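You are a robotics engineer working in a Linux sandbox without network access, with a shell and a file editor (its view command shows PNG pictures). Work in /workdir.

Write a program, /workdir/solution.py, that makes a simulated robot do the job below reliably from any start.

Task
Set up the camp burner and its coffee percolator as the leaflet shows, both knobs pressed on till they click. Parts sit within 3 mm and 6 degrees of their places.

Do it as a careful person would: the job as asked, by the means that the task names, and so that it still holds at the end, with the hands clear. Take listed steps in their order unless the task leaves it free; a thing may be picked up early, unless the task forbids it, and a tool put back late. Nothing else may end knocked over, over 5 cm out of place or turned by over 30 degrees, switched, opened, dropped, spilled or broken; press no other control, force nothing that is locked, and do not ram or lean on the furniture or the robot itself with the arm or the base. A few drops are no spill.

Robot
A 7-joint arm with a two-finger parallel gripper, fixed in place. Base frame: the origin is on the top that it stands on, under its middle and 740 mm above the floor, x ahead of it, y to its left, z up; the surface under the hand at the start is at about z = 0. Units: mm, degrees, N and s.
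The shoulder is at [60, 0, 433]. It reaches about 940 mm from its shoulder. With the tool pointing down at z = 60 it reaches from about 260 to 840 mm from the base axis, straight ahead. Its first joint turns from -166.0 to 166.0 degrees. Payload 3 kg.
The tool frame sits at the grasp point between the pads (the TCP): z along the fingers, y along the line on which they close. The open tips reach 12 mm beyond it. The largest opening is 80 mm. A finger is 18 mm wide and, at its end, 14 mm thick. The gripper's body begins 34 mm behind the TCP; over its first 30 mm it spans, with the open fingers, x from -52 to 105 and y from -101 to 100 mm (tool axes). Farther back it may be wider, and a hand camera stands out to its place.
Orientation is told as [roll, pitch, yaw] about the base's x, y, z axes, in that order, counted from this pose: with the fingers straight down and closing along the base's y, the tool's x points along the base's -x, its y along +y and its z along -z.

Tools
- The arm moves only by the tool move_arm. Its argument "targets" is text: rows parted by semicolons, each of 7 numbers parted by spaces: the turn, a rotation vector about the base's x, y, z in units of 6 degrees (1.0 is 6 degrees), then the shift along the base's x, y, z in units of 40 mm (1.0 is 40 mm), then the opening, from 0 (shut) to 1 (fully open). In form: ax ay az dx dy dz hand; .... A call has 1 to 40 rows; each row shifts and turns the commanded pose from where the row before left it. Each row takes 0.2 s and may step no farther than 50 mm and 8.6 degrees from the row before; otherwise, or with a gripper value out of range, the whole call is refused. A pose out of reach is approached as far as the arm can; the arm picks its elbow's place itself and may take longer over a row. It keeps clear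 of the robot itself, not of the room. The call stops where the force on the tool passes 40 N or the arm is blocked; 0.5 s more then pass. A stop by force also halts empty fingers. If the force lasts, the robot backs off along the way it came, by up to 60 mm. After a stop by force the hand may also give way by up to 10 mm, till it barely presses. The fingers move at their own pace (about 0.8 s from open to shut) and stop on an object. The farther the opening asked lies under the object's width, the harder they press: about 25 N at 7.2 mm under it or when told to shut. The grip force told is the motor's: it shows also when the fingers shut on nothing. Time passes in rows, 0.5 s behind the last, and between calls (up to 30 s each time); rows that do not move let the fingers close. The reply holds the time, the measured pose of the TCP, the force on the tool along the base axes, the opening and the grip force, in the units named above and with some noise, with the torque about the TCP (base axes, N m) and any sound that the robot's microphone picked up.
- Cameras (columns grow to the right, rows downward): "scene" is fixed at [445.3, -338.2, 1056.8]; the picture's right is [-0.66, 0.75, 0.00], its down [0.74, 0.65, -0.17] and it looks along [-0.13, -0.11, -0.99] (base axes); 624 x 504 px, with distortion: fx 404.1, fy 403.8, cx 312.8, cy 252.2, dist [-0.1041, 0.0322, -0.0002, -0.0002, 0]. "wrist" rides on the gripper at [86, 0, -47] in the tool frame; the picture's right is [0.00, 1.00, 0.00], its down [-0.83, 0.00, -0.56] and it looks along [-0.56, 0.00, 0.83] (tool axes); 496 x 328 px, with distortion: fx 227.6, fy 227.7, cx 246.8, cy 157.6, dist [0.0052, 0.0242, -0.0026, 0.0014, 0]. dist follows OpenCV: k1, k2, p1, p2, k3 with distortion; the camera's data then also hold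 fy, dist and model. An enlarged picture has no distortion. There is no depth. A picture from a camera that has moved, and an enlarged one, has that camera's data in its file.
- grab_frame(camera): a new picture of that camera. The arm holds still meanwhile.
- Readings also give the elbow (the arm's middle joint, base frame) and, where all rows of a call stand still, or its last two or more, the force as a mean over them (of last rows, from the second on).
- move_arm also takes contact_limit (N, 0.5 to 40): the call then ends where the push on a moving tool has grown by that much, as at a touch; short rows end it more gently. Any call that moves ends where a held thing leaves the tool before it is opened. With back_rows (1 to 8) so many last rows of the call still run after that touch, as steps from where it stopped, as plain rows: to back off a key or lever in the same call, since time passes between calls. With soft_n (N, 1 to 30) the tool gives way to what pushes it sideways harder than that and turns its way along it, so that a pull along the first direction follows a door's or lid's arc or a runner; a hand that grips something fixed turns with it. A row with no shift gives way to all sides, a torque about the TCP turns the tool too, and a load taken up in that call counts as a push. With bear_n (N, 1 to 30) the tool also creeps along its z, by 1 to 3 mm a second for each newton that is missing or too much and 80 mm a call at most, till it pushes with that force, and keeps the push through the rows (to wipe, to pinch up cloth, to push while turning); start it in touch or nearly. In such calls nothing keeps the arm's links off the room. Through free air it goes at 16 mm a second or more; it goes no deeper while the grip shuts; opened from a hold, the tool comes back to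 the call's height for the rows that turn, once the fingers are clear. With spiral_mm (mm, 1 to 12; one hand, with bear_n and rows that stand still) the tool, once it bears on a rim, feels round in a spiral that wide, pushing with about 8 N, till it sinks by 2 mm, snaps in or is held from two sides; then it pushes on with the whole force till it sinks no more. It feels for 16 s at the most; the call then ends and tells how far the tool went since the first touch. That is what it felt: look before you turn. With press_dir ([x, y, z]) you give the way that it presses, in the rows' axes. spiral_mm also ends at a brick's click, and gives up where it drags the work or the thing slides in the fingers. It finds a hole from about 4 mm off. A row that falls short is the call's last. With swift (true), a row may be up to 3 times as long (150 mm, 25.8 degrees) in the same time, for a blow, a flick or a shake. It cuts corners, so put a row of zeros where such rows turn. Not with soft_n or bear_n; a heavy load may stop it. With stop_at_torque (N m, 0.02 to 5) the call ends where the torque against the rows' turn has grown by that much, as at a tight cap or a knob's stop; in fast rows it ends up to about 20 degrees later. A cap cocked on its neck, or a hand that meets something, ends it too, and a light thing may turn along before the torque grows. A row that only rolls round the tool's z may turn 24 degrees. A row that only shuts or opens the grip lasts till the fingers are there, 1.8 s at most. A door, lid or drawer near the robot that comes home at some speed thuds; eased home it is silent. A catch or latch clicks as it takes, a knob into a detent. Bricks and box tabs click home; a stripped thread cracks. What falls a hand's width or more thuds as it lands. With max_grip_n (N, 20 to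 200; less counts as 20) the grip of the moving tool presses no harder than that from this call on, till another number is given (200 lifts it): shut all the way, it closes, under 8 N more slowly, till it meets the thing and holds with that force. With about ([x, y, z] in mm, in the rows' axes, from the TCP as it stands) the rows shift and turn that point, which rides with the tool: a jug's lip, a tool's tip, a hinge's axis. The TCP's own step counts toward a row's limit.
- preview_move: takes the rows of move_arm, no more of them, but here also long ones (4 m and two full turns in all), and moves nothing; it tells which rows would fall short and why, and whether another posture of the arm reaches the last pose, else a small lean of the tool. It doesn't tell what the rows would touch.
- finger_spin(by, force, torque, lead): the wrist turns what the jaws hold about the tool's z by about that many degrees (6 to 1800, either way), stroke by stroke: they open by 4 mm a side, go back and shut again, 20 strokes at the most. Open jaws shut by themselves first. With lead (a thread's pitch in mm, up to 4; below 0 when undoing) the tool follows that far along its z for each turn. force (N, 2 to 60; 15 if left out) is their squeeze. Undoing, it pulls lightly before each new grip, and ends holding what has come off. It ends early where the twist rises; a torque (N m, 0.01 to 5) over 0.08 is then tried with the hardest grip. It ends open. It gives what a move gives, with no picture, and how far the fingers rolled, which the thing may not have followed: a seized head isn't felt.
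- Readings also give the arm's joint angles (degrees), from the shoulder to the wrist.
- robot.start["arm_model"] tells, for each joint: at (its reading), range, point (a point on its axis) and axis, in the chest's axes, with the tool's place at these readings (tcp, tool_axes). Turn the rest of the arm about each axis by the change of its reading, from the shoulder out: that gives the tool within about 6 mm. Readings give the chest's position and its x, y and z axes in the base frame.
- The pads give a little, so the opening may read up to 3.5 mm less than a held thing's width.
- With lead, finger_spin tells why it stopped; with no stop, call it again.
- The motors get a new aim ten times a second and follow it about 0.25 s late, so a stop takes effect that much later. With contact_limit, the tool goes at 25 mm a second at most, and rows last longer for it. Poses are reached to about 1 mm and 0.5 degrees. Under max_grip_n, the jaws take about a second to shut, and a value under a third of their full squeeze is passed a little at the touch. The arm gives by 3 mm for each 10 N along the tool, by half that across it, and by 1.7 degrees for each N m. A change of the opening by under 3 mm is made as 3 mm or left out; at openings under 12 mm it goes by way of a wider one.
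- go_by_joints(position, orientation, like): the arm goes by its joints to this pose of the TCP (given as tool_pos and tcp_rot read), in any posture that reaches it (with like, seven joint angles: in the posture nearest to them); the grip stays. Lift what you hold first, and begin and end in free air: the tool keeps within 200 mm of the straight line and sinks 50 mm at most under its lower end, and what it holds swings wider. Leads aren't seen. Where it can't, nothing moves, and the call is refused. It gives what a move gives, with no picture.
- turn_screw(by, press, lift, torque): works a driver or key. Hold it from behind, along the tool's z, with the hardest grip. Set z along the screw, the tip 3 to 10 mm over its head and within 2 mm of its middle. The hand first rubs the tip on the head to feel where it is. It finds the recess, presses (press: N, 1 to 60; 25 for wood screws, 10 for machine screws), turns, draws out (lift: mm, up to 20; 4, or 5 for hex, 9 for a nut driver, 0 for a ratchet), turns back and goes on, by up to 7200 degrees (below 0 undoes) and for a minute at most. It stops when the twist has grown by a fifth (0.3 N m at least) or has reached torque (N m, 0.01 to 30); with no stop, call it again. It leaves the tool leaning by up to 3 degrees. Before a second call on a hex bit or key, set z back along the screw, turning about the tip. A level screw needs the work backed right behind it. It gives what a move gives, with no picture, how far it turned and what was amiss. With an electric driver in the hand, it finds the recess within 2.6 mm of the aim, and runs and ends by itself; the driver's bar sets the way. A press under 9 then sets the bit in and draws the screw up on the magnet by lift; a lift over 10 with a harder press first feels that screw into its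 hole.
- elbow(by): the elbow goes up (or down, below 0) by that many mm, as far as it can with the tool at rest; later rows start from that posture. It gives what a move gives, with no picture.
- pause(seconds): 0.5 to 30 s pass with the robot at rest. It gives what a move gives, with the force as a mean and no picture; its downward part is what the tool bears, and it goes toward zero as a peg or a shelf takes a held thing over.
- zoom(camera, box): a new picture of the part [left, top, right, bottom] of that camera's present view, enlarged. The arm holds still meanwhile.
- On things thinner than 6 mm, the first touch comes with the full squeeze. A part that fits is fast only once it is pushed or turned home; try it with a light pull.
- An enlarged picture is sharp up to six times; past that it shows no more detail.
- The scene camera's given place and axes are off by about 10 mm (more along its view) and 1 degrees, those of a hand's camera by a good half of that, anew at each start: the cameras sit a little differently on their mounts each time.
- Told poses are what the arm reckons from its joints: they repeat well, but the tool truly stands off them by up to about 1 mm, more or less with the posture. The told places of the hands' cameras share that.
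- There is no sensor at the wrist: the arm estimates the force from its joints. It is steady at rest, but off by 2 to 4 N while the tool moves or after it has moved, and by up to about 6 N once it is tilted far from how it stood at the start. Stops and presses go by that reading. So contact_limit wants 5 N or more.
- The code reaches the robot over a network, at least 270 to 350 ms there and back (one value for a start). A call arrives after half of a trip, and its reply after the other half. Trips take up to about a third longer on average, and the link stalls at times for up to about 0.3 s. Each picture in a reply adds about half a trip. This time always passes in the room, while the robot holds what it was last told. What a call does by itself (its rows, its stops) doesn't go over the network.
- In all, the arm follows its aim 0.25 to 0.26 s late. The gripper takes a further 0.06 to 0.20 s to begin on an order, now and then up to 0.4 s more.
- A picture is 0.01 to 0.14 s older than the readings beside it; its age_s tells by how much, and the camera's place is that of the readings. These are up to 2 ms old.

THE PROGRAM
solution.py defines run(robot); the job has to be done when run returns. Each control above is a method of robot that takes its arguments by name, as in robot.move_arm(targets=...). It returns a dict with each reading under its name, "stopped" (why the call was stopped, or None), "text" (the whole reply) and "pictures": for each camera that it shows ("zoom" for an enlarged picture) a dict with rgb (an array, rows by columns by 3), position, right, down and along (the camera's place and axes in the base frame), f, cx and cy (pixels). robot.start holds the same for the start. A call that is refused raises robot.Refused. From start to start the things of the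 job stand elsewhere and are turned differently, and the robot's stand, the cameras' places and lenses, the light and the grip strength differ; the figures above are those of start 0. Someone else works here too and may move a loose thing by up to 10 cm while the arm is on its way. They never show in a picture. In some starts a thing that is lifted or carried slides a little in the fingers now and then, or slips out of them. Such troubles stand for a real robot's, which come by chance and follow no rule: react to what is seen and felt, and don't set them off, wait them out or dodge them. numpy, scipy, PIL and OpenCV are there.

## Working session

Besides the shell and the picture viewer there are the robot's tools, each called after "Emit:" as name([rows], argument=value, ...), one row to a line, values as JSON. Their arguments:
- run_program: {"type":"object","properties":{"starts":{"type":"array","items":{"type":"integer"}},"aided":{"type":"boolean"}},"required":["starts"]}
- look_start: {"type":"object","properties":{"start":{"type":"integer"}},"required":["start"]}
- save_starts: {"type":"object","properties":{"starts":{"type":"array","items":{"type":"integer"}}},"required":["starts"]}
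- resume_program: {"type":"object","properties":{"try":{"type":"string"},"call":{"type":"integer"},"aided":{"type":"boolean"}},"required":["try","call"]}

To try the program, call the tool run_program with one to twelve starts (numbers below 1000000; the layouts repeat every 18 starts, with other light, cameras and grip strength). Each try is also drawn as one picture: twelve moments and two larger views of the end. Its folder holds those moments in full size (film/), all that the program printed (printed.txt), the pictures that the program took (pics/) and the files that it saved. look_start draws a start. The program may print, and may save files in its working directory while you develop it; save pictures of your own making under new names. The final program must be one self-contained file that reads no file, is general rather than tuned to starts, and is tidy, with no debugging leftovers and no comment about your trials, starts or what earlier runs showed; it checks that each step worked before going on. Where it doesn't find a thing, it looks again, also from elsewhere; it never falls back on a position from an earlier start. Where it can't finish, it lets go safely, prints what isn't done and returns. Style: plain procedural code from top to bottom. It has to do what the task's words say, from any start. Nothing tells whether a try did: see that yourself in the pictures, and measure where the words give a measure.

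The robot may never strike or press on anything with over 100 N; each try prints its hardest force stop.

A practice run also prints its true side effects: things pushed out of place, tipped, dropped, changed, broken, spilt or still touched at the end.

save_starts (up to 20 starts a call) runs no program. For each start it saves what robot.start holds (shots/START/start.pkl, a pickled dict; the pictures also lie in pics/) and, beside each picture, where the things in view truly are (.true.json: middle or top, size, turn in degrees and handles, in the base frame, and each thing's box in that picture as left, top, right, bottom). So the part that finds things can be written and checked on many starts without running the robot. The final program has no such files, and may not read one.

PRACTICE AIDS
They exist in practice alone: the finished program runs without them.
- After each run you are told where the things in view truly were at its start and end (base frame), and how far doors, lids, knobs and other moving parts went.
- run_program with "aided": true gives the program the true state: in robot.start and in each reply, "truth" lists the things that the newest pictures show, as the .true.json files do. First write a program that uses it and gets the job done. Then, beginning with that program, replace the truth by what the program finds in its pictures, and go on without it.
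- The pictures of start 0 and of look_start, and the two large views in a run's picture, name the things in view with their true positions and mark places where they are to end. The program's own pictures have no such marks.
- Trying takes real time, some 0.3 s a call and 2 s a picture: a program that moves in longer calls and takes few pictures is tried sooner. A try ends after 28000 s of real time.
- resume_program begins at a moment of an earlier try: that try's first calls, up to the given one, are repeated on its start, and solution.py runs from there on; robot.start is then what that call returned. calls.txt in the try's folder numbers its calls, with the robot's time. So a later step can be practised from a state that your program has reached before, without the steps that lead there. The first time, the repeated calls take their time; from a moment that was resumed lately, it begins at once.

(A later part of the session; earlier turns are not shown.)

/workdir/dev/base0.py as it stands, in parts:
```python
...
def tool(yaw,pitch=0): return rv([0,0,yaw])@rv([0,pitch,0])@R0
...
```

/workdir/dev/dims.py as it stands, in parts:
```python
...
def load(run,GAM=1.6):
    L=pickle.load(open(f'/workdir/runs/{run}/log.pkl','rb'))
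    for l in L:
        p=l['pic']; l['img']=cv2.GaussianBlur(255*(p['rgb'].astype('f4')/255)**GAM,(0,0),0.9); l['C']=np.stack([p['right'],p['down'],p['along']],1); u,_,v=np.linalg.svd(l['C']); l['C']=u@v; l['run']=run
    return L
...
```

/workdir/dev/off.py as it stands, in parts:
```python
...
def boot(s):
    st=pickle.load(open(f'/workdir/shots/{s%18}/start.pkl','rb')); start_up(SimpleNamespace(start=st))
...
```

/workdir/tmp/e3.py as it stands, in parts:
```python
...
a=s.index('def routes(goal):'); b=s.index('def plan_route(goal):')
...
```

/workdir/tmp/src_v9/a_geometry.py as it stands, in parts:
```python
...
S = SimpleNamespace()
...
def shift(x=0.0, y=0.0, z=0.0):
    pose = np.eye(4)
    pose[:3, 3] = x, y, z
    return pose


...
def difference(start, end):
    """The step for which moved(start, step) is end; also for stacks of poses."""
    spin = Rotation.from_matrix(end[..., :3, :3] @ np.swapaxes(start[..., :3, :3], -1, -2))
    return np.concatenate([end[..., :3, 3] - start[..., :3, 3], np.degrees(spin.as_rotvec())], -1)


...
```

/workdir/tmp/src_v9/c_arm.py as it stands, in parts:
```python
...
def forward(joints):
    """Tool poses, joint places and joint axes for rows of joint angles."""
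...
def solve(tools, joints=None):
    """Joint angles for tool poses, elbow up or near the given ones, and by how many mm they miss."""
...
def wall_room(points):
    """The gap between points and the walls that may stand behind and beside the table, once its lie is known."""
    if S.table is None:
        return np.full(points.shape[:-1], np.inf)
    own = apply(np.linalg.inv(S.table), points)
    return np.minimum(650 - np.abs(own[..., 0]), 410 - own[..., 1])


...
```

```bash
cd /workdir && cat src/e_find.py
```

```text
# ---------------------------------------------------------------- looking round

def choose(tools, costs):
    """The given tool poses that the arm can take in free air, the cheapest first."""
    joints, miss = solve(tools)
    tools, joints, costs = tools[miss < 0.5], joints[miss < 0.5], costs[miss < 0.5]
    if not len(tools):
        return tools
    room = free_room(tools, joints)
    costs = costs + strain(joints) + 0.15 * np.linalg.norm(joints - S.joints, axis=1) + 10 / np.maximum(room, 1)
    return tools[[index for index in np.argsort(costs) if room[index] > 12]]


def look_at(target, span, toward=(0, 0, -1), side=None):
    """Points the hand camera at a place from so far, along a direction and with its picture's right to a side."""
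    tools = np.array([turn(z=yaw) @ DOWN @ turn(y=pitch)
                      for yaw in range(0, 360, 15) for pitch in (34, 22, 10, -2, -12)])
    cameras = tools @ S.mount
    tools[:, :3, 3] = target - span * cameras[:, :3, 2] - cameras[:, :3, 3]
    costs = 4 * np.linalg.norm(cameras[:, :3, 2] - unit(np.array(toward, float)), axis=1)
    if side is not None:
        costs += 2 * np.linalg.norm(cameras[:, :3, 0] - side, axis=1)
    return any(travel(tool) for tool in choose(tools, costs)[:3])


def calibrate(views):
    """Finds how the hand camera sits on its mount, and the burner's pose, from views of the burner."""
    slack = np.diag(np.square([0.3, 0.3, 0.3, 0.1, 0.1, 0.1]))
    for reach in (24, 4.5, 0):
        burner, sightings = S.things['burner'], []
        for view in views:
            steps = np.arange(-reach, reach + 1, 1.5)
            offsets = lattice(steps, steps, steps[::3]) @ camera(view)[:3, :3].T
            start = shift(*offsets[sweep(view, 'burner', burner, offsets, 1.5).argmax()]) @ burner
            starts = [start @ turn(z=yaw) for yaw in (np.arange(-6, 6.1, 1.5) if reach else [0])]
            pose, quality, information = match([view], 'burner', starts, 1, [9, 9, 9, 0.7, 0.7, 4])
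            if quality > 0.5:
                weight = np.linalg.inv(np.linalg.inv(information + 1e-6 * np.eye(6)) + slack)
                sightings.append((camera(view), pose, np.linalg.cholesky(weight).T))
        if len(sightings) < 3:
            return False

        def misfit(x):
            stands, mount = moved(burner, x[:6]), moved(np.eye(4), x[6:])
            errors = [weight @ difference(eye @ np.linalg.inv(eye @ mount) @ stands, pose)
                      for eye, pose, weight in sightings]
            return np.concatenate(errors + [stands[2, [0, 1, 3]] / [0.003, 0.003, 1], x[6:] / [15, 15, 15, 1, 1, 1]])

        x = least_squares(misfit, np.zeros(12), loss='soft_l1').x
        S.things['burner'] = upright(moved(burner, x[:6]))
        S.mount_error = S.mount_error @ moved(np.eye(4), x[6:])
    note('mount', difference(np.eye(4), S.mount_error).round(2), 'misfit', np.abs(misfit(x)).max().round(1))  #dev
    return np.median(np.abs(misfit(x))) < 1.5


def colour_cast(view, burner):
    """How the camera and the light tint the grey mat round the burner."""
    mat = apply(burner, np.vstack([circle(radius, 0, 4) for radius in (80, 85)]))
    mat = mat[in_sight(view, 'burner', burner, mat)]
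    colours = np.stack([sample(view, view.rgb[..., channel], mat) + 1.0 for channel in range(3)], 1)
    return np.median(colours / colours.mean(1, keepdims=True), 0)


def start_up(robot):
    S.robot, S.held, S.grip, S.clicked, S.built = robot, None, None, False, ['burner']
    S.aim, S.opening, S.tight = shift(z=-1e4), 80.0, False
    S.sought, S.fallen, S.refuted, S.pushed = list(FINDING_ORDER), {}, [], []
    read_arm(robot.start)
    take_readings(robot.start)
    S.mount = np.linalg.inv(S.tool) @ told_camera(robot.start['pictures']['wrist'])
    S.mount_error, S.cast = np.eye(4), np.ones(3)


def find_burner(around):
    """Looks for the burner near a place; returns an enlarged view of it and its pose, or None."""
    for offset in [np.zeros(3), *circle(130, 0, 200)[::2]]:
        if look_at(around + offset, 460):
            for _, pose in likely_poses(snapshot(), 'burner')[:2]:
                view = close_up(skin_of('burner', pose), 25)
                starts = [pose @ turn(z=yaw) for yaw in (0, -4, 4)]
                pose, quality, _ = match([view], 'burner', starts, 6, [9, 9, 9, 1, 1, 4])
                note('burner %.2f %.2f' % (quality, likeness(view, 'burner', pose, quality)))  #dev
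                if likeness(view, 'burner', pose, quality) > 0.55:
                    return view, upright(pose)
    return None


def get_bearings():
    """Finds the burner and the leaflet, and gauges the hand camera on the way; False if that fails."""
    scene = told_camera(S.robot.start['pictures']['scene'])
    S.middle = scene[:3, 3] - scene[:3, 2] * scene[2, 3] / scene[2, 2]
    glide(shift(z=max(0, 390 - S.tool[2, 3])) @ S.tool, 20)
    found = find_burner(S.middle)
    if found is None:
        return False
    views, burner, overviews = [found[0]], found[1], []
    S.things['burner'], S.middle, S.cast = burner, burner[:3, 3] * [1, 1, 0], colour_cast(*found)
    note('cast', S.cast.round(2))  #dev
    for side in (1, -1):
        if look_at(S.middle, 460, side=side * burner[:3, 1]):
            overviews.append(snapshot())
            views.append(close_up(skin_of('burner', burner), 25))
            break
    for angle in range(0, 720, 100):
        side = (burner @ turn(z=angle))[:3, 1]
        if look_at(apply(burner, (0, 0, 48)), 235, side=side):
            views.append(close_up(skin_of('burner', burner), 25))
        if len(views) >= 5 and calibrate(views):
            break
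    else:
        return False
    S.middle = S.things['burner'][:3, 3] * [1, 1, 0]
    for side in (1, -1, 1):
        score, pose = leaflet_pose(overviews or [snapshot()])
        note('leaflet %.2f' % score)  #dev
        if score > 0.125:
            break
        if look_at(S.middle, 520, side=side * burner[:3, 1]):
            overviews.append(snapshot())
    askew = (heading(S.things['burner']) - heading(pose) + 90) % 180 - 90
    S.things['leaflet'], S.table = pose, shift(*S.middle) @ turn(z=heading(pose) + np.clip(askew / 2, -10, 10))
    return score > 0.08


FINDING_ORDER = ('pot', 'lid', 'full rack', 'gas knob', 'lid knob', 'burner head', 'basket', 'spreader plate',
                 'pump stem', 'burner cap')
# Places to look from, along the row of things and toward the leaflet.
STATIONS = [(230, 0, 0), (-230, 0, 0), (0, 0, 0), (310, -70, 0), (-310, -70, 0), (160, -110, 0), (-160, -110, 0),
            (290, 70, 0), (-290, 70, 0)]


def remember(name, pose):
    if name == 'full rack':
        S.things.update({support: pose @ holder for support, holder in HOLDERS.items()})
    S.things[name.replace('full ', '')] = pose
    S.sought.remove(name)
    S.fallen.pop(name, None)


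def lose(name, guess):
    """Forgets a part's pose, and notes a guess at it, near which it may now lie any way up."""
    note('LOSE', name, middle_of(name, guess).round())  #dev
    S.things.pop(name, None)
    S.sought.append(name)
    S.fallen[name] = guess
    S.refuted = []


def is_ring(name, middle):
    """Whether what seems to be the lid knob is where the rack's wooden ring stands."""
    return (name == 'lid knob' and 'rack' in S.things
            and np.linalg.norm(middle - middle_of('rack', S.things['rack'] @ RING)) < 10)


def recognise(view, name, pose, least):
    """Adds a thing to the known ones if an enlarged view shows it near a pose."""
    pose, score = measure_loose(view, name, pose)
    note('  seen', name, '%.2f' % score, error(name, pose))  #dev
    if score > least:
        remember(name, pose)


def locate(name, guess, around=0):
    """Looks from three sides, and adds a fallen part to the known things if it lies as guessed or so far off."""
    middle = middle_of(name, guess)
    if name not in S.sought or is_ring(name, middle) or any(np.linalg.norm(middle - other) < 12 for other in S.refuted):
        return
    size, box = SIZES[kind(name)], np.vstack([np.eye(3), -np.eye(3)])
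    views = [close_up(middle + (size + 18 + around) * box, 0) for angle in (0, 120, 240)
             if look_at(middle, 230 + 1.3 * size, turn(z=angle)[:3, :3] @ (1, 0, -1.8))]
    for step in [np.zeros(3), *circle(around, 0, 99)[:8 * around]] if len(views) > 1 else []:
        pose, score = measure_any_way(views, name, shift(*step) @ guess)
        note('located', name, '%.2f' % score, (middle + step).round(), error(name, pose))  #dev
        if score > 0.45 and not is_ring(name, middle_of(name, pose)):
            remember(name, pose)
            return
    if len(S.sought) == 1:
        S.refuted.append(middle)


def scan(view, least=0.55, hopeful=0.33):
    """Looks more closely at the places of a wide view where a sought thing may be."""
    sightings = []
    for name in list(S.sought):
        for score, pose in likely_poses(view, name)[:3]:
            if score > hopeful and name in S.sought:
                note(' zoom for', name, '%.2f' % score)  #dev
                near = close_up(skin_of(name, pose), 75 if name == 'full rack' else 30)
                if name in S.fallen:
                    sightings += [(name, pose)] * int(measure_any_way([near], name, pose)[1] > least - 0.15)
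                else:
                    for _, pose in [(score, pose)] if name == 'full rack' else likely_poses(near, name)[:1]:
                        recognise(near, name, pose, least)
    for name, pose in sightings:
        locate(name, pose)


def search():
    """Looks where parts have fallen, then from place to place, until every part is known.

    In the last round, a part that is still missing may lie any way up.
    """
    for name, guess in list(S.fallen.items()):
        if name in S.sought and look_at(middle_of(name, guess) * [1, 1, 0], 380):
            scan(snapshot())
        locate(name, guess, 28)
    for least, hopeful, span in ((0.57, 0.42, 420), (0.5, 0.3, 350), (0.5, 0.3, 480)):
        for place in apply(S.table, STATIONS):
            if S.sought and look_at(place * [1, 1, 0], span):
                scan(snapshot(), least, hopeful)
        if span == 350:
            S.fallen = {name: S.fallen.get(name, shift(*S.middle)) for name in S.sought if name != 'full rack'}


def look_again(name, least=0.45):
    """Measures a loose part anew in an enlarged view, or forgets it if it has gone from its place."""
    known = S.things[name]
    pose, score = measure_loose(close_up(skin_of(name, known), 15), name, known)
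    note('look', name, '%.2f' % score, error(name, pose))  #dev
    if score > least * (0.6 if name in HOLDERS or astray(known) else 1):
        S.things[name] = pose
    else:
        lose(name, known)
    return name in S.things


def review(view):
    """Checks that the loose parts in a wide view are still in their places."""
    for name in SEATS:
        if name in S.things and name not in S.built and share_in_sight(view, name, S.things[name]) > 0.9:
            pose, quality, _ = fit([view], name, S.things[name], [2, 2, 1, 1, 1, 1], 3)
            if likeness(view, name, pose, quality) < 0.3:
                look_again(name, 0.35)


def inspect(name):
    """Looks down on a part and its neighbours, and searches for what has gone; returns the view, or None."""
    for _ in range(3):
        if name not in S.things:
            search()
        if name not in S.things or not any(look_at(S.things[name][:3, 3], span) for span in (330, 400)):
            return None
        view, known = snapshot(), set(S.things)
        review(view)
        if name in S.things:
            look_again(name)
        gone = known - set(S.things)
        scan(view)
        if not gone:
            break
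        search()
    return view if name in S.things else None
```

```bash
cd /workdir && cat tmp/q1.py tmp/q2.py; cat resume.py; cat tmp/m1.py; ls runs | tail -20; tail -15 runs/064_start132/calls.txt | cut -c1-200
```

```text
exec(open('/workdir/tmp/m1.py').read())
run='064_start132'
for call,pn in ((276,None),(318,None),(357,None)):
    L=pickle.load(open('/workdir/runs/'+run+'/log.pkl','rb')); n=pickle.loads(L['states'][call])['count']
    V=[v for v in load(run,range(n-4,n+1)) if v.wide]; state_of(run,call); name='support 2'; wood=wood_near(V[-1],name)
    print('call',call,S.things[name][:3,3].round(),S.things[name][:3,2].round(2),len(wood),S.tight)
    SIDE_STYLES[:]=[(p,y) for p in (40,48) for y in (0,180)]
    why(name,[seat_of(name)],wood)
for c in (357,360,367,368,369,371,375):
    state_of(run,c); j=S.joints; print(c,S.tool[:3,3].round(),S.tool[:3,2].round(2),np.degrees(j).round(),'elbow',forward(j[None])[1][0,3].round(),'wall',wall_room(forward(j[None])[1][0,3]).round(),'plan',np.degrees(solve(S.tool[None])[0][0]).round())
print(np.degrees(S.limits).round())
exec(open('/workdir/tmp/m1.py').read())
boot(0); R=[]
for run in sorted(glob.glob('/workdir/runs/0[456]*_start*')):
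    if not os.path.exists(run+'/log.pkl'): continue
    L=pickle.load(open(run+'/log.pkl','rb')); prev=None
    for c in sorted(L['states']):
        d=pickle.loads(L['states'][c])
        if prev is not None and np.abs(d['joints']-prev['joints']).max()>0.003: R.append((os.path.basename(run),c,prev['joints'],d['joints'],prev['tool'],d['tool'],d['base']))
        prev=d
pickle.dump(R,open('/workdir/tmp/postures.pkl','wb')); print(len(R))
J=np.degrees([r[3] for r in R]); J0=np.degrees([r[2] for r in R])
print(np.percentile(np.abs(J[:,2]),[50,90,99,100]))
o=np.argsort(-np.abs(J[:,2]-J0[:,2]))[:40]
for i in o: print(R[i][0],R[i][1],J0[i].round(),'->',J[i].round(),R[i][5][:3,3].round(),R[i][5][:3,2].round(2))
#!/usr/bin/env python3
"""resume.py RUN CALL 'code' [RUN CALL 'code' ...] : builds solution.py that restores the state saved before call CALL+1 and runs code (case chosen by tool position)"""
import sys,pickle,zlib,base64,os
out='@guarded\ndef run(robot):\n    places=[]\n'; body=''
A=sys.argv[1:]
for i in range(0,len(A),3):
    run,call,code=A[i],int(A[i+1]),A[i+2]
    st=pickle.load(open(f'/workdir/runs/{run}/log.pkl','rb'))['states'][call]
    blob=base64.b64encode(zlib.compress(st)).decode(); d=pickle.loads(st); print(run,call,d['tool'][:3,3].round(),d['held'],d['built'][-1],list(d['fallen']))
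    out+='    places.append(%r)\n'%d['tool'][:3,3].tolist()
    body+='    if case==%d:\n        restore(robot,%r)\n'%(i//3,blob)+''.join('        '+l+'\n' for l in code.splitlines())
out+="    case=np.linalg.norm(np.subtract(places,robot.start.get('tool_pos',0)),axis=1).argmin()\n"+body+'    finish()\n'
open('/workdir/dev/resumed.py','w').write(out)
os.system('/workdir/build.py resumed.py')
exec(open('/workdir/dev/off.py').read())
def state_of(run,call):
    L=pickle.load(open('/workdir/runs/'+run+'/log.pkl','rb')); vars(S).update(pickle.loads(L['states'][call])); S.fallen={k:v if v.ndim==2 else shift(*v-CENTRES[kind(k)]) for k,v in S.fallen.items()}
def why(name,places,wood):
    pose=S.things[name]; fine=apply(pose, surface(SHAPES[kind(name)], 2.5))
    for style in SIDE_STYLES if fallen(name) else STYLES:
        t0,axis=(side_holds if fallen(name) else top_holds)(name,*style); tools,spans=raised_clear(name,t0,axis,fine,wood)
        c=work_costs(tools,35*way_off(name,tools),gap_for(name),skin_of(name,pose),obstacles([name]),wood if fallen(name) else None); i=np.argmin(c+100*(spans<=2))
        t=tools[i:i+1]; j,m=solve(t)
        b=best_placing(name,np.linalg.inv(np.linalg.inv(pose)@tools[i]),places)
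        print(style,'raise %.1f span %.1f cost %.1f'%(distance(t0[i],t[0]),spans[i],c[i]),'miss %.0f floor %.0f arm %.0f'%(m[0],floor_room(t,wood)[0],arm_room(j)[0]),{k:round(float(hand_room(t,gap_for(name),skin_of(k,S.things[k]))[0]),1) for k in S.things if hand_room(t,gap_for(name),skin_of(k,S.things[k]))[0]<8},'place %.1f lean %.0f low %.0f'%(b[0],tilt(b[1]),skin_of(name,b[1])[:,2].min()))
060_start123
060_start124
061_start113
061_start114
061_start117
061_start124
062_start114
063_start117
064_start125
064_start126
064_start127
064_start128
064_start129
064_start130
064_start131
064_start132
064_start133
064_start134
064_start135
064_start136
362 1328.3 s move_arm
363 1330.0 s move_arm
364 1332.1 s move_arm
365 1333.5 s move_arm
366 1335.0 s move_arm
367 1337.4 s move_arm
368 1346.6 s move_arm
369 1350.6 s move_arm
370 1359.5 s move_arm
371 1361.2 s move_arm
372 1362.5 s move_arm
373 1365.9 s move_arm
374 1368.8 s move_arm
375 1370.6 s move_arm
376 1371.0 s grab_frame
```

```bash
cd /workdir && python3 tmp/q1.py 2>&1 | cut -c1-260; ./lg 064_start132 1250 1400 | cut -c1-200 | tail -40
```

```text
call 276 [ 418. -327.    3.] [ 0.34 -0.94 -0.  ] 383 True
(40, 0) raise 11.0 span 5.5 cost 1.6 miss 0 floor 17 arm 150 {'support 2': 3.0} place inf lean 5 low 15
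(40, 180) raise 11.0 span 5.5 cost inf miss 57 floor 17 arm 42 {'burner': 4.1, 'support 3': 0.0, 'gas knob': 0.0, 'support 2': 3.0} place inf lean 5 low 15
(48, 0) raise 11.0 span 5.5 cost 3.4 miss 0 floor 7 arm 137 {'support 2': 3.0} place inf lean 5 low 15
(48, 180) raise 11.0 span 5.5 cost inf miss 73 floor 7 arm 21 {'burner': 0.0, 'support 3': 0.0, 'burner head': 7.5, 'burner cap': 1.1, 'gas knob': 0.0, 'support 2': 3.0} place inf lean 5 low 15
call 318 [ 424. -326.    3.] [ 0.64 -0.76  0.  ] 96 True
(40, 0) raise 10.5 span 6.5 cost 1.6 miss 0 floor 17 arm 160 {'support 2': 3.0} place inf lean 5 low 15
(40, 180) raise 10.5 span 6.5 cost inf miss 152 floor 9 arm 50 {'burner': 0.0, 'gas knob': 0.0, 'support 2': 3.0} place inf lean 5 low 15
(48, 0) raise 10.5 span 6.5 cost 3.4 miss 0 floor 7 arm 147 {'support 2': 1.4} place inf lean 5 low 15
(48, 180) raise 10.5 span 6.5 cost inf miss 226 floor -1 arm 32 {'burner': 0.0, 'support 3': 5.2, 'burner head': 2.8, 'burner cap': 0.0, 'gas knob': 0.0, 'support 2': 3.0} place inf lean 5 low 15
call 357 [ 472. -345.    3.] [ 0.99 -0.16  0.  ] 33 True
(40, 0) raise 11.0 span 5.5 cost 2.2 miss 0 floor 17 arm 73 {'support 2': 3.0} place inf lean 5 low 15
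(40, 180) raise 11.0 span 5.5 cost inf miss 24 floor 17 arm 36 {'burner': 0.0, 'gas knob': 0.0, 'support 2': 3.0} place inf lean 5 low 15
(48, 0) raise 11.0 span 5.5 cost 3.8 miss 0 floor 7 arm 60 {'lid': 6.6, 'support 2': 3.0} place inf lean 5 low 15
(48, 180) raise 11.0 span 5.5 cost inf miss 72 floor 7 arm 6 {'burner': 0.0, 'gas knob': 0.0, 'support 2': 3.0} place inf lean 5 low 15
357 [ 473. -387.  245.] [-0.    0.56 -0.83] [-51.  32.   1. 101.  21.  76.  30.] elbow [ 210. -183.  659.] wall 397.0 plan [-58.  32.   9. 101.  17.  75.  33.]
360 [ 525. -352.   39.] [-0.74  0.12 -0.66] [-32.  74.   2.  59. -18.  94. -15.] elbow [ 337. -172.  441.] wall 392.0 plan [-27.  74.  -7.  59. -10.  92. -18.]
367 [ 502. -350.   50.] [-0.73  0.12 -0.67] [-33.  67.   1.  71. -18.  88. -14.] elbow [ 331. -175.  482.] wall 395.0 plan [-27.  67.  -7.  71. -11.  87. -18.]
368 [ 427. -261.  136.] [-0.36 -0.52 -0.77] [ 52.  67. -61. 137.  44.  34.  15.] elbow [307. 196. 518.] wall 22.0 plan [  3.  29. -28. 137. -47.  36.  78.]
369 [ 428. -262.  203.] [-0.36 -0.52 -0.77] [ 58.  63. -71. 141.  39.  39.  13.] elbow [283. 208. 551.] wall 10.0 plan [ -1.  16. -24. 139. -49.  45.  75.]
371 [ 428. -261.   75.] [-0.35 -0.52 -0.78] [ 45.  71. -53. 133.  47.  29.  16.] elbow [328. 178. 488.] wall 42.0 plan [  6.  41. -30. 133. -43.  27.  79.]
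375 [ 439. -246.  168.] [-0.35 -0.52 -0.78] [ 56.  65. -66. 138.  41.  38.  17.] elbow [290. 207. 538.] wall 11.0 plan [  2.  23. -25. 138. -46.  41.  77.]
[[-164.  164.]
 [ -99.   99.]
 [-164.  164.]
 [   6.  174.]
 [-164.  164.]
 [ -33.  179.]
 [-209.  119.]]
1279 c350 p122 located support 2 .79 [499. -342. 6.] at [472. -344. 3.] tilt 90
1316 c357 p126 hold support 2 cost 18.0 (48, 0, 1) of 1 lean 4
1334 c365 p127 down [1.5 .3 1.5 -.1 0 -.2]
1347 c368 p127 < move_arm [426.9, -260.8, 136.0] [-.7, 1.1, -3.1] 14.8 stops so far: 1 row 23: the arm was blocked (upper arm on something outside)
1347 c368 p127 put down support 2 [472. -345. 7.] inf lean 90 low 4
1351 c369 p127 < move_arm [427.9, -262.3, 202.9] [-.2, -.1, -2.2] 14.8 stops so far: 2 row 6: the arm was blocked
1360 c370 p127 < move_arm [427.7, -262.4, 82.6] [1.2, .4, -2.6] 14.8 stops so far: 2
1361 c371 p127 < move_arm [428.4, -261.4, 74.7] [.3, -.3, -3.1] 14.8 row 5: the force on the tool passed its limit at 40 N (the readings are from after the stop)
1371 c375 p127 < move_arm [438.9, -246.2, 168.2] [-1.4, -1.7, -.6] 21.8 hardest press of base, trunk or arm so far: 73 N row 4: the arm was blocked (upper arm on something outside)
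```

```bash
cd /workdir && cat > tmp/q3.py <<'E'
exec(open('/workdir/tmp/m1.py').read())
boot(0); R=[]
for run in sorted(glob.glob('/workdir/runs/0[456]*_start*')):
    if not os.path.exists(run+'/log.pkl'): continue
    L=pickle.load(open(run+'/log.pkl','rb')); best=None
    for c in sorted(L['states']):
        d=pickle.loads(L['states'][c]); vars(S).update(d)
        if getattr(S,'table',None) is None or 'table' not in d: continue
        e=forward(S.joints[None])[1][0,3]; w=float(wall_room(e))
        if best is None or w<best[0]: best=(w,os.path.basename(run),c,np.degrees(S.joints).round(),e.round(),S.tool[:3,2].round(2),S.held,float(wall_room(S.base)))
    if best: R.append(best)
R.sort(key=lambda r:r[0])
for r in R[:25]: print('%.0f'%r[0],*r[1:7],'base %.0f'%r[7])
print(len(R),np.percentile([r[0] for r in R],[10,50,90]))
E
python3 tmp/q3.py 2>&1 | cut -c1-220
```

```text
6 047_start0 664 [  96.   35. -110.  159.   12.   64.  -49.] [122. 164. 709.] [-0.54 -0.14 -0.83] None base 174
10 064_start132 369 [ 58.  63. -71. 141.  39.  39.  13.] [283. 208. 551.] [-0.36 -0.52 -0.77] support 2 base 208
16 062_start114 348 [-98. -46.  76. 149.  60.  43. -46.] [169. 198. 668.] [ 0.2  -0.22 -0.96] lid knob base 210
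57 054_start13 569 [ 46.  47. -47. 168.  16. -13.  90.] [290. 152. 608.] [-0.1  -0.6  -0.79] None base 202
65 048_start2 468 [-143.   63.   73.  135.  -33.   90. -128.] [-126. -239.  555.] [-0.14  0.81 -0.58] pump stem base 214
66 047_start4 224 [  24.  -36.  -68.  154.  -42.   53. -130.] [ -57. -136.  706.] [-0.02  0.04 -1.  ] None base 239
68 061_start124 214 [-77. -34. -12. 167.  -1.  55.  34.] [ 19. 104. 740.] [ 0.09  0.15 -0.98] None base 169
76 041_start88 557 [-67. -36. -26. 153.  -4.  92.  22.] [-22.  99. 733.] [ 0.15  0.54 -0.83] None base 170
101 053_start112 360 [  73.  -41. -111.  125.  -38.   57. -118.] [  67. -242.  652.] [-0.06  0.2  -0.98] None base 239
102 050_start86 440 [ 28.  52. -29. 122.   6.   2.  66.] [338. 103. 570.] [ 0.19 -0.34 -0.92] None base 186
108 064_start131 384 [  51.   32. -124.  158.   51.   39.  -54.] [196.  59. 724.] [ 0.11 -0.19 -0.98] None base 162
113 047_start5 872 [-30. -44. -36. 160.   7.  74.  62.] [-114.   45.  706.] [ 0.28  0.48 -0.83] None base 164
119 063_start117 260 [  19.  -38.  -87.  124.  -48.   57. -149.] [ -94. -140.  684.] [ 0.05 -0.17 -0.98] None base 177
124 059_start5 702 [-58. -25. -22. 157.  -1.  80.  15.] [ -0.  38. 752.] [ 0.    0.56 -0.83] None base 164
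125 047_start7 220 [-24. -29.   8. 165.  21.  42.  89.] [ -7.  43. 750.] [ 0.09  0.15 -0.98] None base 205
129 041_start84 399 [-13.  17. -61. 134.  38.  41.  77.] [ 170. -100.  724.] [ 0.17 -0.01 -0.99] None base 127
143 053_start102 548 [-17.  14. -57. 135.  35.  39.  80.] [ 154. -101.  729.] [ 0.18 -0.   -0.98] None base 131
144 064_start133 255 [-32. -22.  34. 159.  19.  75.   0.] [ 35.  69. 751.] [-0.54  0.14 -0.83] None base 205
151 053_start111 268 [-83. -13.  36. 160.   5.  65.  -9.] [107.  10. 756.] [-0.4   0.4  -0.83] None base 163
152 041_start81 19 [ 10. -33. -55. 140. -35.  87.  -1.] [-61. -90. 723.] [-0.39  0.09 -0.92] None base 177
157 046_start95 311 [  2.   0.   4. 148. -15.  64. -14.] [145.   9. 748.] [-0.48 -0.28 -0.83] None base 163
157 053_start106 280 [-40. -22. -11. 162.  -7.  73.  -0.] [ 18.  15. 756.] [-0.39  0.39 -0.83] None base 170
158 052_start88 462 [   3.  -35.  -77.  128.  -42.   57. -157.] [-103.  -88.  702.] [ 0.05 -0.17 -0.99] None base 170
160 041_start86 36 [-49. -15.  24. 163.   8.  65.  -3.] [ 81.  28. 758.] [-0.48  0.28 -0.83] None base 186
160 053_start103 37 [-43. -22.  11. 170.   2.  65.  -6.] [ 39.  41. 757.] [-0.48  0.28 -0.83] None base 202
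88 [101.90806691 184.03824074 215.14538203]
```

```bash
cd /workdir && ls runs/064_start132 runs/064_start132/film | head -40; grep -l "upper arm\|forearm on\|elbow on" runs/*/printed.txt | head; for r in runs/0[3456]*; do python3 - <<E
import pickle,os
p='$r/log.pkl'
if os.path.exists(p):
    L=pickle.load(open(p,'rb'))
    for k,v in L.items():
        if k=='states': continue
        try:
            for l in v:
                s=str(l)
                if 'on something' in s or 'robot itself' in s: print('$r',s[-150:].replace('\n',' '))
        except Exception as e: pass
E
done 2>&1 | cut -c1-200 | head -30
```

```text
runs/064_start132:
calls.txt
film
film.png
log.pkl
log.txt
pics
printed.txt
solution.py

runs/064_start132/film:
00_0s.png
01_54s.png
02_99s.png
03_152s.png
04_220s.png
05_309s.png
06_384s.png
07_572s.png
08_825s.png
09_1024s.png
10_1239s.png
11_1371s.png
```

View /workdir/runs/064_start132/film.png

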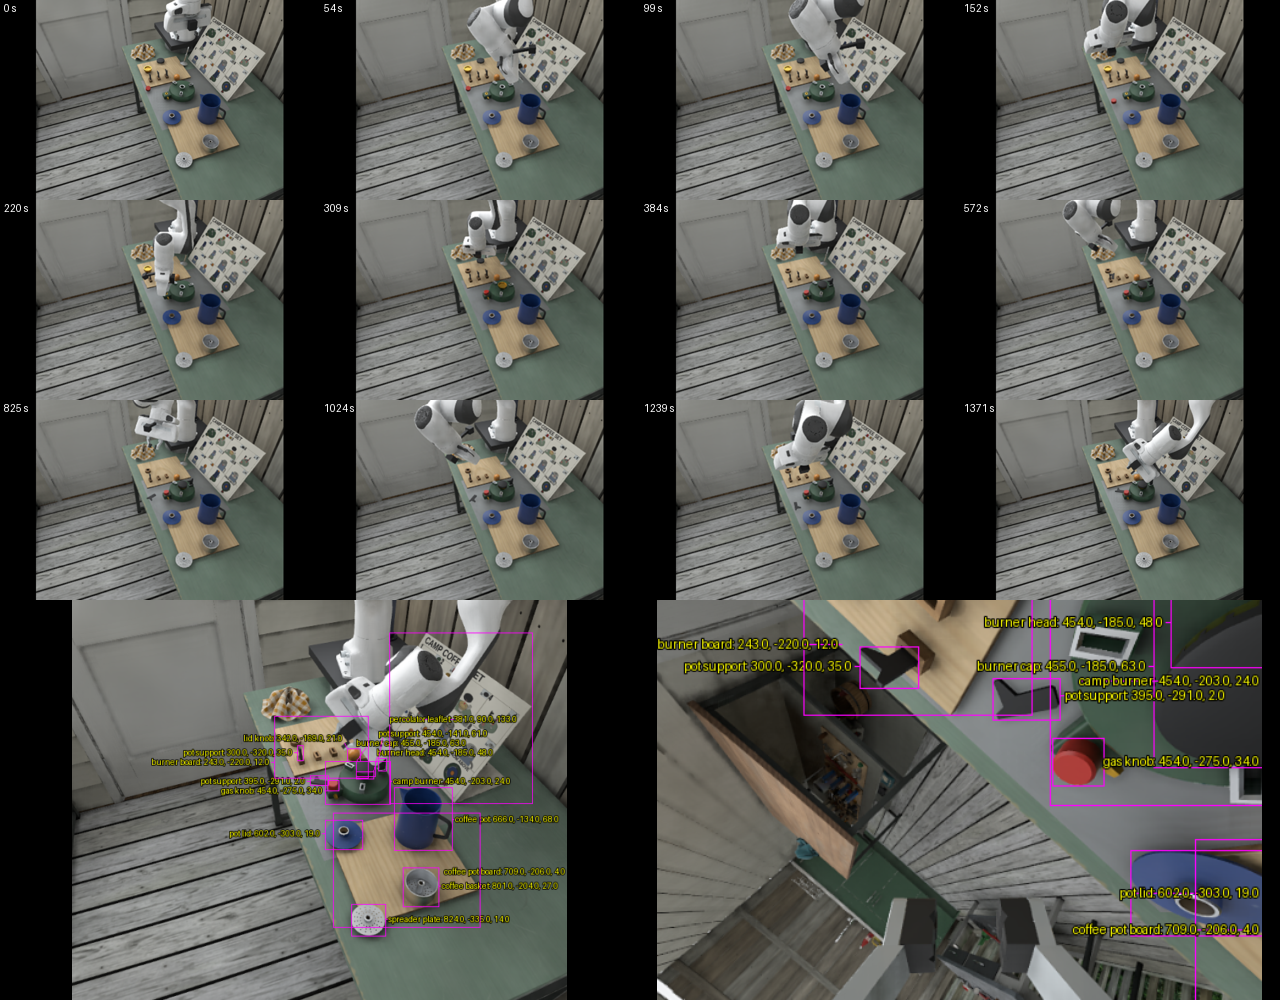

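```bash
cd /workdir && grep -H "blocked" runs/0[3456]*/log.txt | sed 's/log.txt//' | awk '{print substr($0,1,40), substr($0,length($0)-70)}' | head -30
```

```text
runs/037_start78/: 663.1 1230 c294 p96   rearm on something outside); the commanded pose is now the measured one
runs/037_start78/: 710.2 1296 c307 p99   rearm on something outside); the commanded pose is now the measured one
runs/039_start9/:4508.6 6779 c926 p354   rearm on something outside); the commanded pose is now the measured one
runs/039_start9/:4510.5 6782 c927 p354   rearm on something outside); the commanded pose is now the measured one
runs/039_start9/:4524.2 6798 c934 p356    row 7: the arm was blocked; the commanded pose is now the measured one
runs/039_start9/:4527.5 6804 c936 p356    row 4: the arm was blocked; the commanded pose is now the measured one
runs/039_start9/:4543.4 6821 c944 p358   rearm on something outside); the commanded pose is now the measured one
runs/039_start9/:4560.1 6840 c952 p360   rearm on something outside); the commanded pose is now the measured one
runs/039_start9/:4576.7 6858 c960 p362   rearm on something outside); the commanded pose is now the measured one
runs/039_start9/:4594.4 6879 c969 p364   rearm on something outside); the commanded pose is now the measured one
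runs/039_start9/:4612.4 6898 c978 p366   rearm on something outside); the commanded pose is now the measured one
runs/064_start132/:1346.6 2642 c368 p127 r arm on something outside); the commanded pose is now the measured one
runs/064_start132/:1350.6 2648 c369 p127  row 6: the arm was blocked; the commanded pose is now the measured one
runs/064_start132/:1370.6 2667 c375 p127 r arm on something outside); the commanded pose is now the measured one
```

```bash
cd /workdir && cat > tmp/q4.py <<'E'
exec(open('/workdir/tmp/m1.py').read())
boot(0); R=pickle.load(open('/workdir/tmp/postures.pkl','rb'))
J0=np.array([r[2] for r in R]); J1=np.array([r[3] for r in R])
def null(J):
    reached,places,axes=forward(J)
    E=np.concatenate([np.cross(axes,reached[:,None,:3,3]-places)/300,axes],2)
    n=np.linalg.svd(E.transpose(0,2,1))[2][:,-1]
    return n*np.sign(n[:,2:3])
d=np.degrees(J1-J0); step=np.array([np.abs(difference(r[4],r[5])).max() for r in R])
k=(step<70)
M=(J0+J1)[k]/2; n=null(M); ds=(n*d[k]).sum(1)
print(k.sum(),np.percentile(np.abs(ds),[50,75,90,97,99,100]).round(2))
o=np.argsort(-np.abs(ds))[:25]; idx=np.flatnonzero(k)
for i in o: print(R[idx[i]][0],R[idx[i]][1],np.degrees(J0[idx[i]]).round(),d[idx[i]].round(),'ds %.1f step %.0f'%(ds[i],step[idx[i]]))
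# large moves: compare with minimal-motion integration along planned joint path
print()
k=np.flatnonzero(step>=70); out=[]
for i in k[::3]:
    r=R[i]; a=J0[i]; base=r[6]; off=shift(*(S.base-base)); 
    T1=forward(J1[i][None])[0]; plan=solve(T1)[0][0]
    path=forward(np.linspace(a,plan,25))[0]; q=a.copy()
    for T in path[1:]:
        for _ in range(2):
            reached,places,axes=forward(q[None]); e=difference(reached[0],T)*np.repeat([1/300,np.pi/180],3)
            E=np.concatenate([np.cross(axes,reached[:,None,:3,3]-places)/300,axes],2)[0]
            q=q+E@np.linalg.solve(E.T@E+1e-5*np.eye(6),e)
    out.append((np.degrees(np.abs(q-J1[i]).max()),np.degrees(np.abs(plan-J1[i]).max()),i,q,plan))
print('minimal motion err',np.percentile([o[0] for o in out],[50,75,90,97,99]).round(1),'plan err',np.percentile([o[1] for o in out],[50,75,90,97,99]).round(1))
for o in sorted(out,key=lambda o:-o[0])[:12]: print(R[o[2]][0],R[o[2]][1],np.degrees(J0[o[2]]).round(),'real',np.degrees(J1[o[2]]).round(),'min',np.degrees(o[3]).round())
E
time python3 tmp/q4.py 2>&1 | cut -c1-220
```

```text
16737 [ 0.11  0.3   0.77  2.53  4.63 44.84]
062_start114 339 [ -1.  40. -36. 154. -59. -22.  58.] [-26.  -4.   6.   0. -14.  -6. -68.] ds 44.8 step 59
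064_start130 11 [ -13.   -3.  -20.  161.  -31.   -0. -144.] [-14.  13.  14.   0.  22. -13. -30.] ds 38.6 step 58
048_start2 384 [ -44.   20.   18.  149. -107.   10.  118.] [-25.  17.  22.  -3. -11.  16.   1.] ds 36.4 step 49
046_start94 11 [  46.  -10.  -76.  158.  -51.   12. -115.] [-34.  22.  40.   2.  56. -24. -47.] ds 32.9 step 60
064_start133 253 [ -3.  22.   7. 170. -11.   8.  16.] [-34. -11.  31.   3.  -8.  11.   5.] ds 32.2 step 45
047_start3 377 [-42.  21.  -5. 170.   8.   9. -10.] [ 29. -12. -26.   4.   6.  11.  -4.] ds -28.3 step 45
048_start2 401 [-83.  35.  76. 128. -35.  54. 109.] [  2. -19.  -5.   3.  27. -14.   6.] ds -27.6 step 38
064_start133 11 [  20.   -5.  -48.  160.  -40.    2. -136.] [-25.  16.  26.   0.  27. -15. -26.] ds -22.0 step 65
053_start112 11 [  49.  -12.  -82.  157.  -56.   13. -115.] [ 43.  -4. -52.  -9. -41.  -2.  29.] ds -21.7 step 57
047_start4 542 [  -9.   30.  -31.  121.   26.   17. -197.] [-29.   2.  27.  -4.  -3. -19.  -1.] ds 21.5 step 64
054_start13 554 [ 50.  51. -69. 168. -32. -16. 120.] [-11.   9.  19.  -4.  19.  -7.  -6.] ds 20.5 step 67
061_start117 11 [ -71.    3.   -7.  155.  -27.   -3. -140.] [ 24.  15. -28.  -7. -21.  -6.  20.] ds 19.4 step 64
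064_start130 226 [  -8.   20.  -32.  137.   31.   15. -187.] [-53.  -3.  54.   9.  -5. -33. -17.] ds 19.2 step 30
041_start88 455 [   2.  -34.  -79.  131.  -49.   60. -109.] [-5. 41. 12. -2. 18. -1. 48.] ds 19.0 step 50
064_start130 229 [ -61.   17.   22.  146.   26.  -18. -204.] [ -5.   9.  -2. -14. -10.  24.  19.] ds -18.9 step 55
048_start2 402 [-81.  16.  71. 132.  -8.  40. 115.] [ 21.   4. -22.   2.  -3.  -9.   0.] ds -18.8 step 69
046_start93 285 [ -50.    9.  -27.  150.   27.    2. -197.] [-29.   9.  28.  -1.  -7. -10.   5.] ds 18.5 step 58
052_start88 455 [   1.  -34.  -78.  131.  -49.   59. -109.] [-6. 40. 12. -3. 17. -1. 48.] ds 18.4 step 50
062_start114 340 [-27.  36. -30. 155. -73. -28.  -9.] [-1.  2. 11. -0. 17.  3. -9.] ds 17.3 step 40
048_start2 386 [ -72.   46.   41.  144. -122.   33.  118.] [-9. 11.  5. -1. -4.  8. -6.] ds 17.1 step 20
054_start7 11 [  14.   -3.  -41.  160.  -33.   -0. -142.] [-15.  14.  14.  -1.  13. -12. -15.] ds -16.3 step 59
047_start7 11 [  14.   -3.  -41.  160.  -32.   -1. -143.] [-15.  14.  14.  -1.  12. -12. -14.] ds 16.0 step 58
047_start3 412 [  42.  -14. -133.  146.  -57.    8. -134.] [  4. -13.  -6.  -7. -31.   4.  25.] ds 15.4 step 58
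053_start105 11 [  -9.   -2.  -16.  160.  -19.    1. -148.] [  1.  12.  -4.  -0.   6. -12. -16.] ds -14.7 step 53
053_start107 125 [-152.   38.   65.  153.   79.  -19. -129.] [  1.  15.  -8.   1. -26. -11.  14.] ds -14.7 step 54

minimal motion err [ 0.6  1.3  2.8  6.7 18. ] plan err [14.8 25.  37.1 52.1 61.4]
047_start4 529 [  8.  33. -21. 150. -18.  -0.  81.] real [  44.    6.  -70.  138.    0.   56. -125.] min [ -46.    2.   19.  138.   -8.   56. -119.]
046_start96 316 [ -36.   34.   12.  142.  123.    2. -179.] real [-50.  34.  15. 144. 145.   1. -32.] min [-66.  38.  16. 141. 193.  -1. -97.]
061_start114 328 [-49.  37.  19. 137. 142.  -4. -26.] real [-59.  39.  30. 160.  52. -24. -68.] min [  -0.   35.  -16.  150.  114.   10. -113.]
046_start93 278 [-45.  21.  -4. 170.  -1.   9.  -4.] real [ -33.   -2.  -47.  154.  -14.   13. -139.] min [ -91.   -2.   12.  155.   -7.   12. -144.]
064_start129 262 [-53.  21.  -2. 170. -16.   9.   6.] real [ -48.   -2.  -30.  154.   -8.   12. -143.] min [-102.   -2.   25.  155.   -3.   12. -147.]
041_start88 346 [-58.  31.   1. 152.  16.  -3. -13.] real [ -52.    6.  -26.  142.    4.   32. -148.] min [-105.    6.   26.  142.   -6.   33. -141.]
062_start114 335 [-42.   7.   7. 137.   5.  69.   7.] real [ 12.  42. -46. 162. -59. -29.  61.] min [-11.  30. -19. 168. -17. -20.  19.]
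062_start114 215 [ -84.    6.   63.  150.   -7.   27. -172.] real [-110.  -32.   87.  150.   47.   44.  -28.] min [-79.  -6.  51. 153.   5.  32.   1.]
041_start81 295 [-48.  33.  -0. 145.   1.   2. -19.] real [ -61.    6.  -10.  142.    2.   32. -148.] min [ -98.    7.   27.  141.   -6.   32. -143.]
046_start94 299 [ -8.  30.   0. 160.   1. -10.  -9.] real [ -6.  -3. -16. 154.  -2.  29. -59.] min [-31.  -3.   9. 154.   1.  29. -61.]
054_start13 553 [-30.  39.  -2. 132.  -5.  57.  -3.] real [ 50.  51. -69. 168. -32. -16. 120.] min [ 48.  46. -62. 170.  -7. -15.  99.]
046_start99 300 [-47.  33.   0. 145.   7.   2.  21.] real [-53.   6. -14. 143.   2.  32. -55.] min [-78.   5.  10. 143.  -2.  32. -52.]
real	0m58.689s
user	0m58.569s
sys	0m0.108s
```

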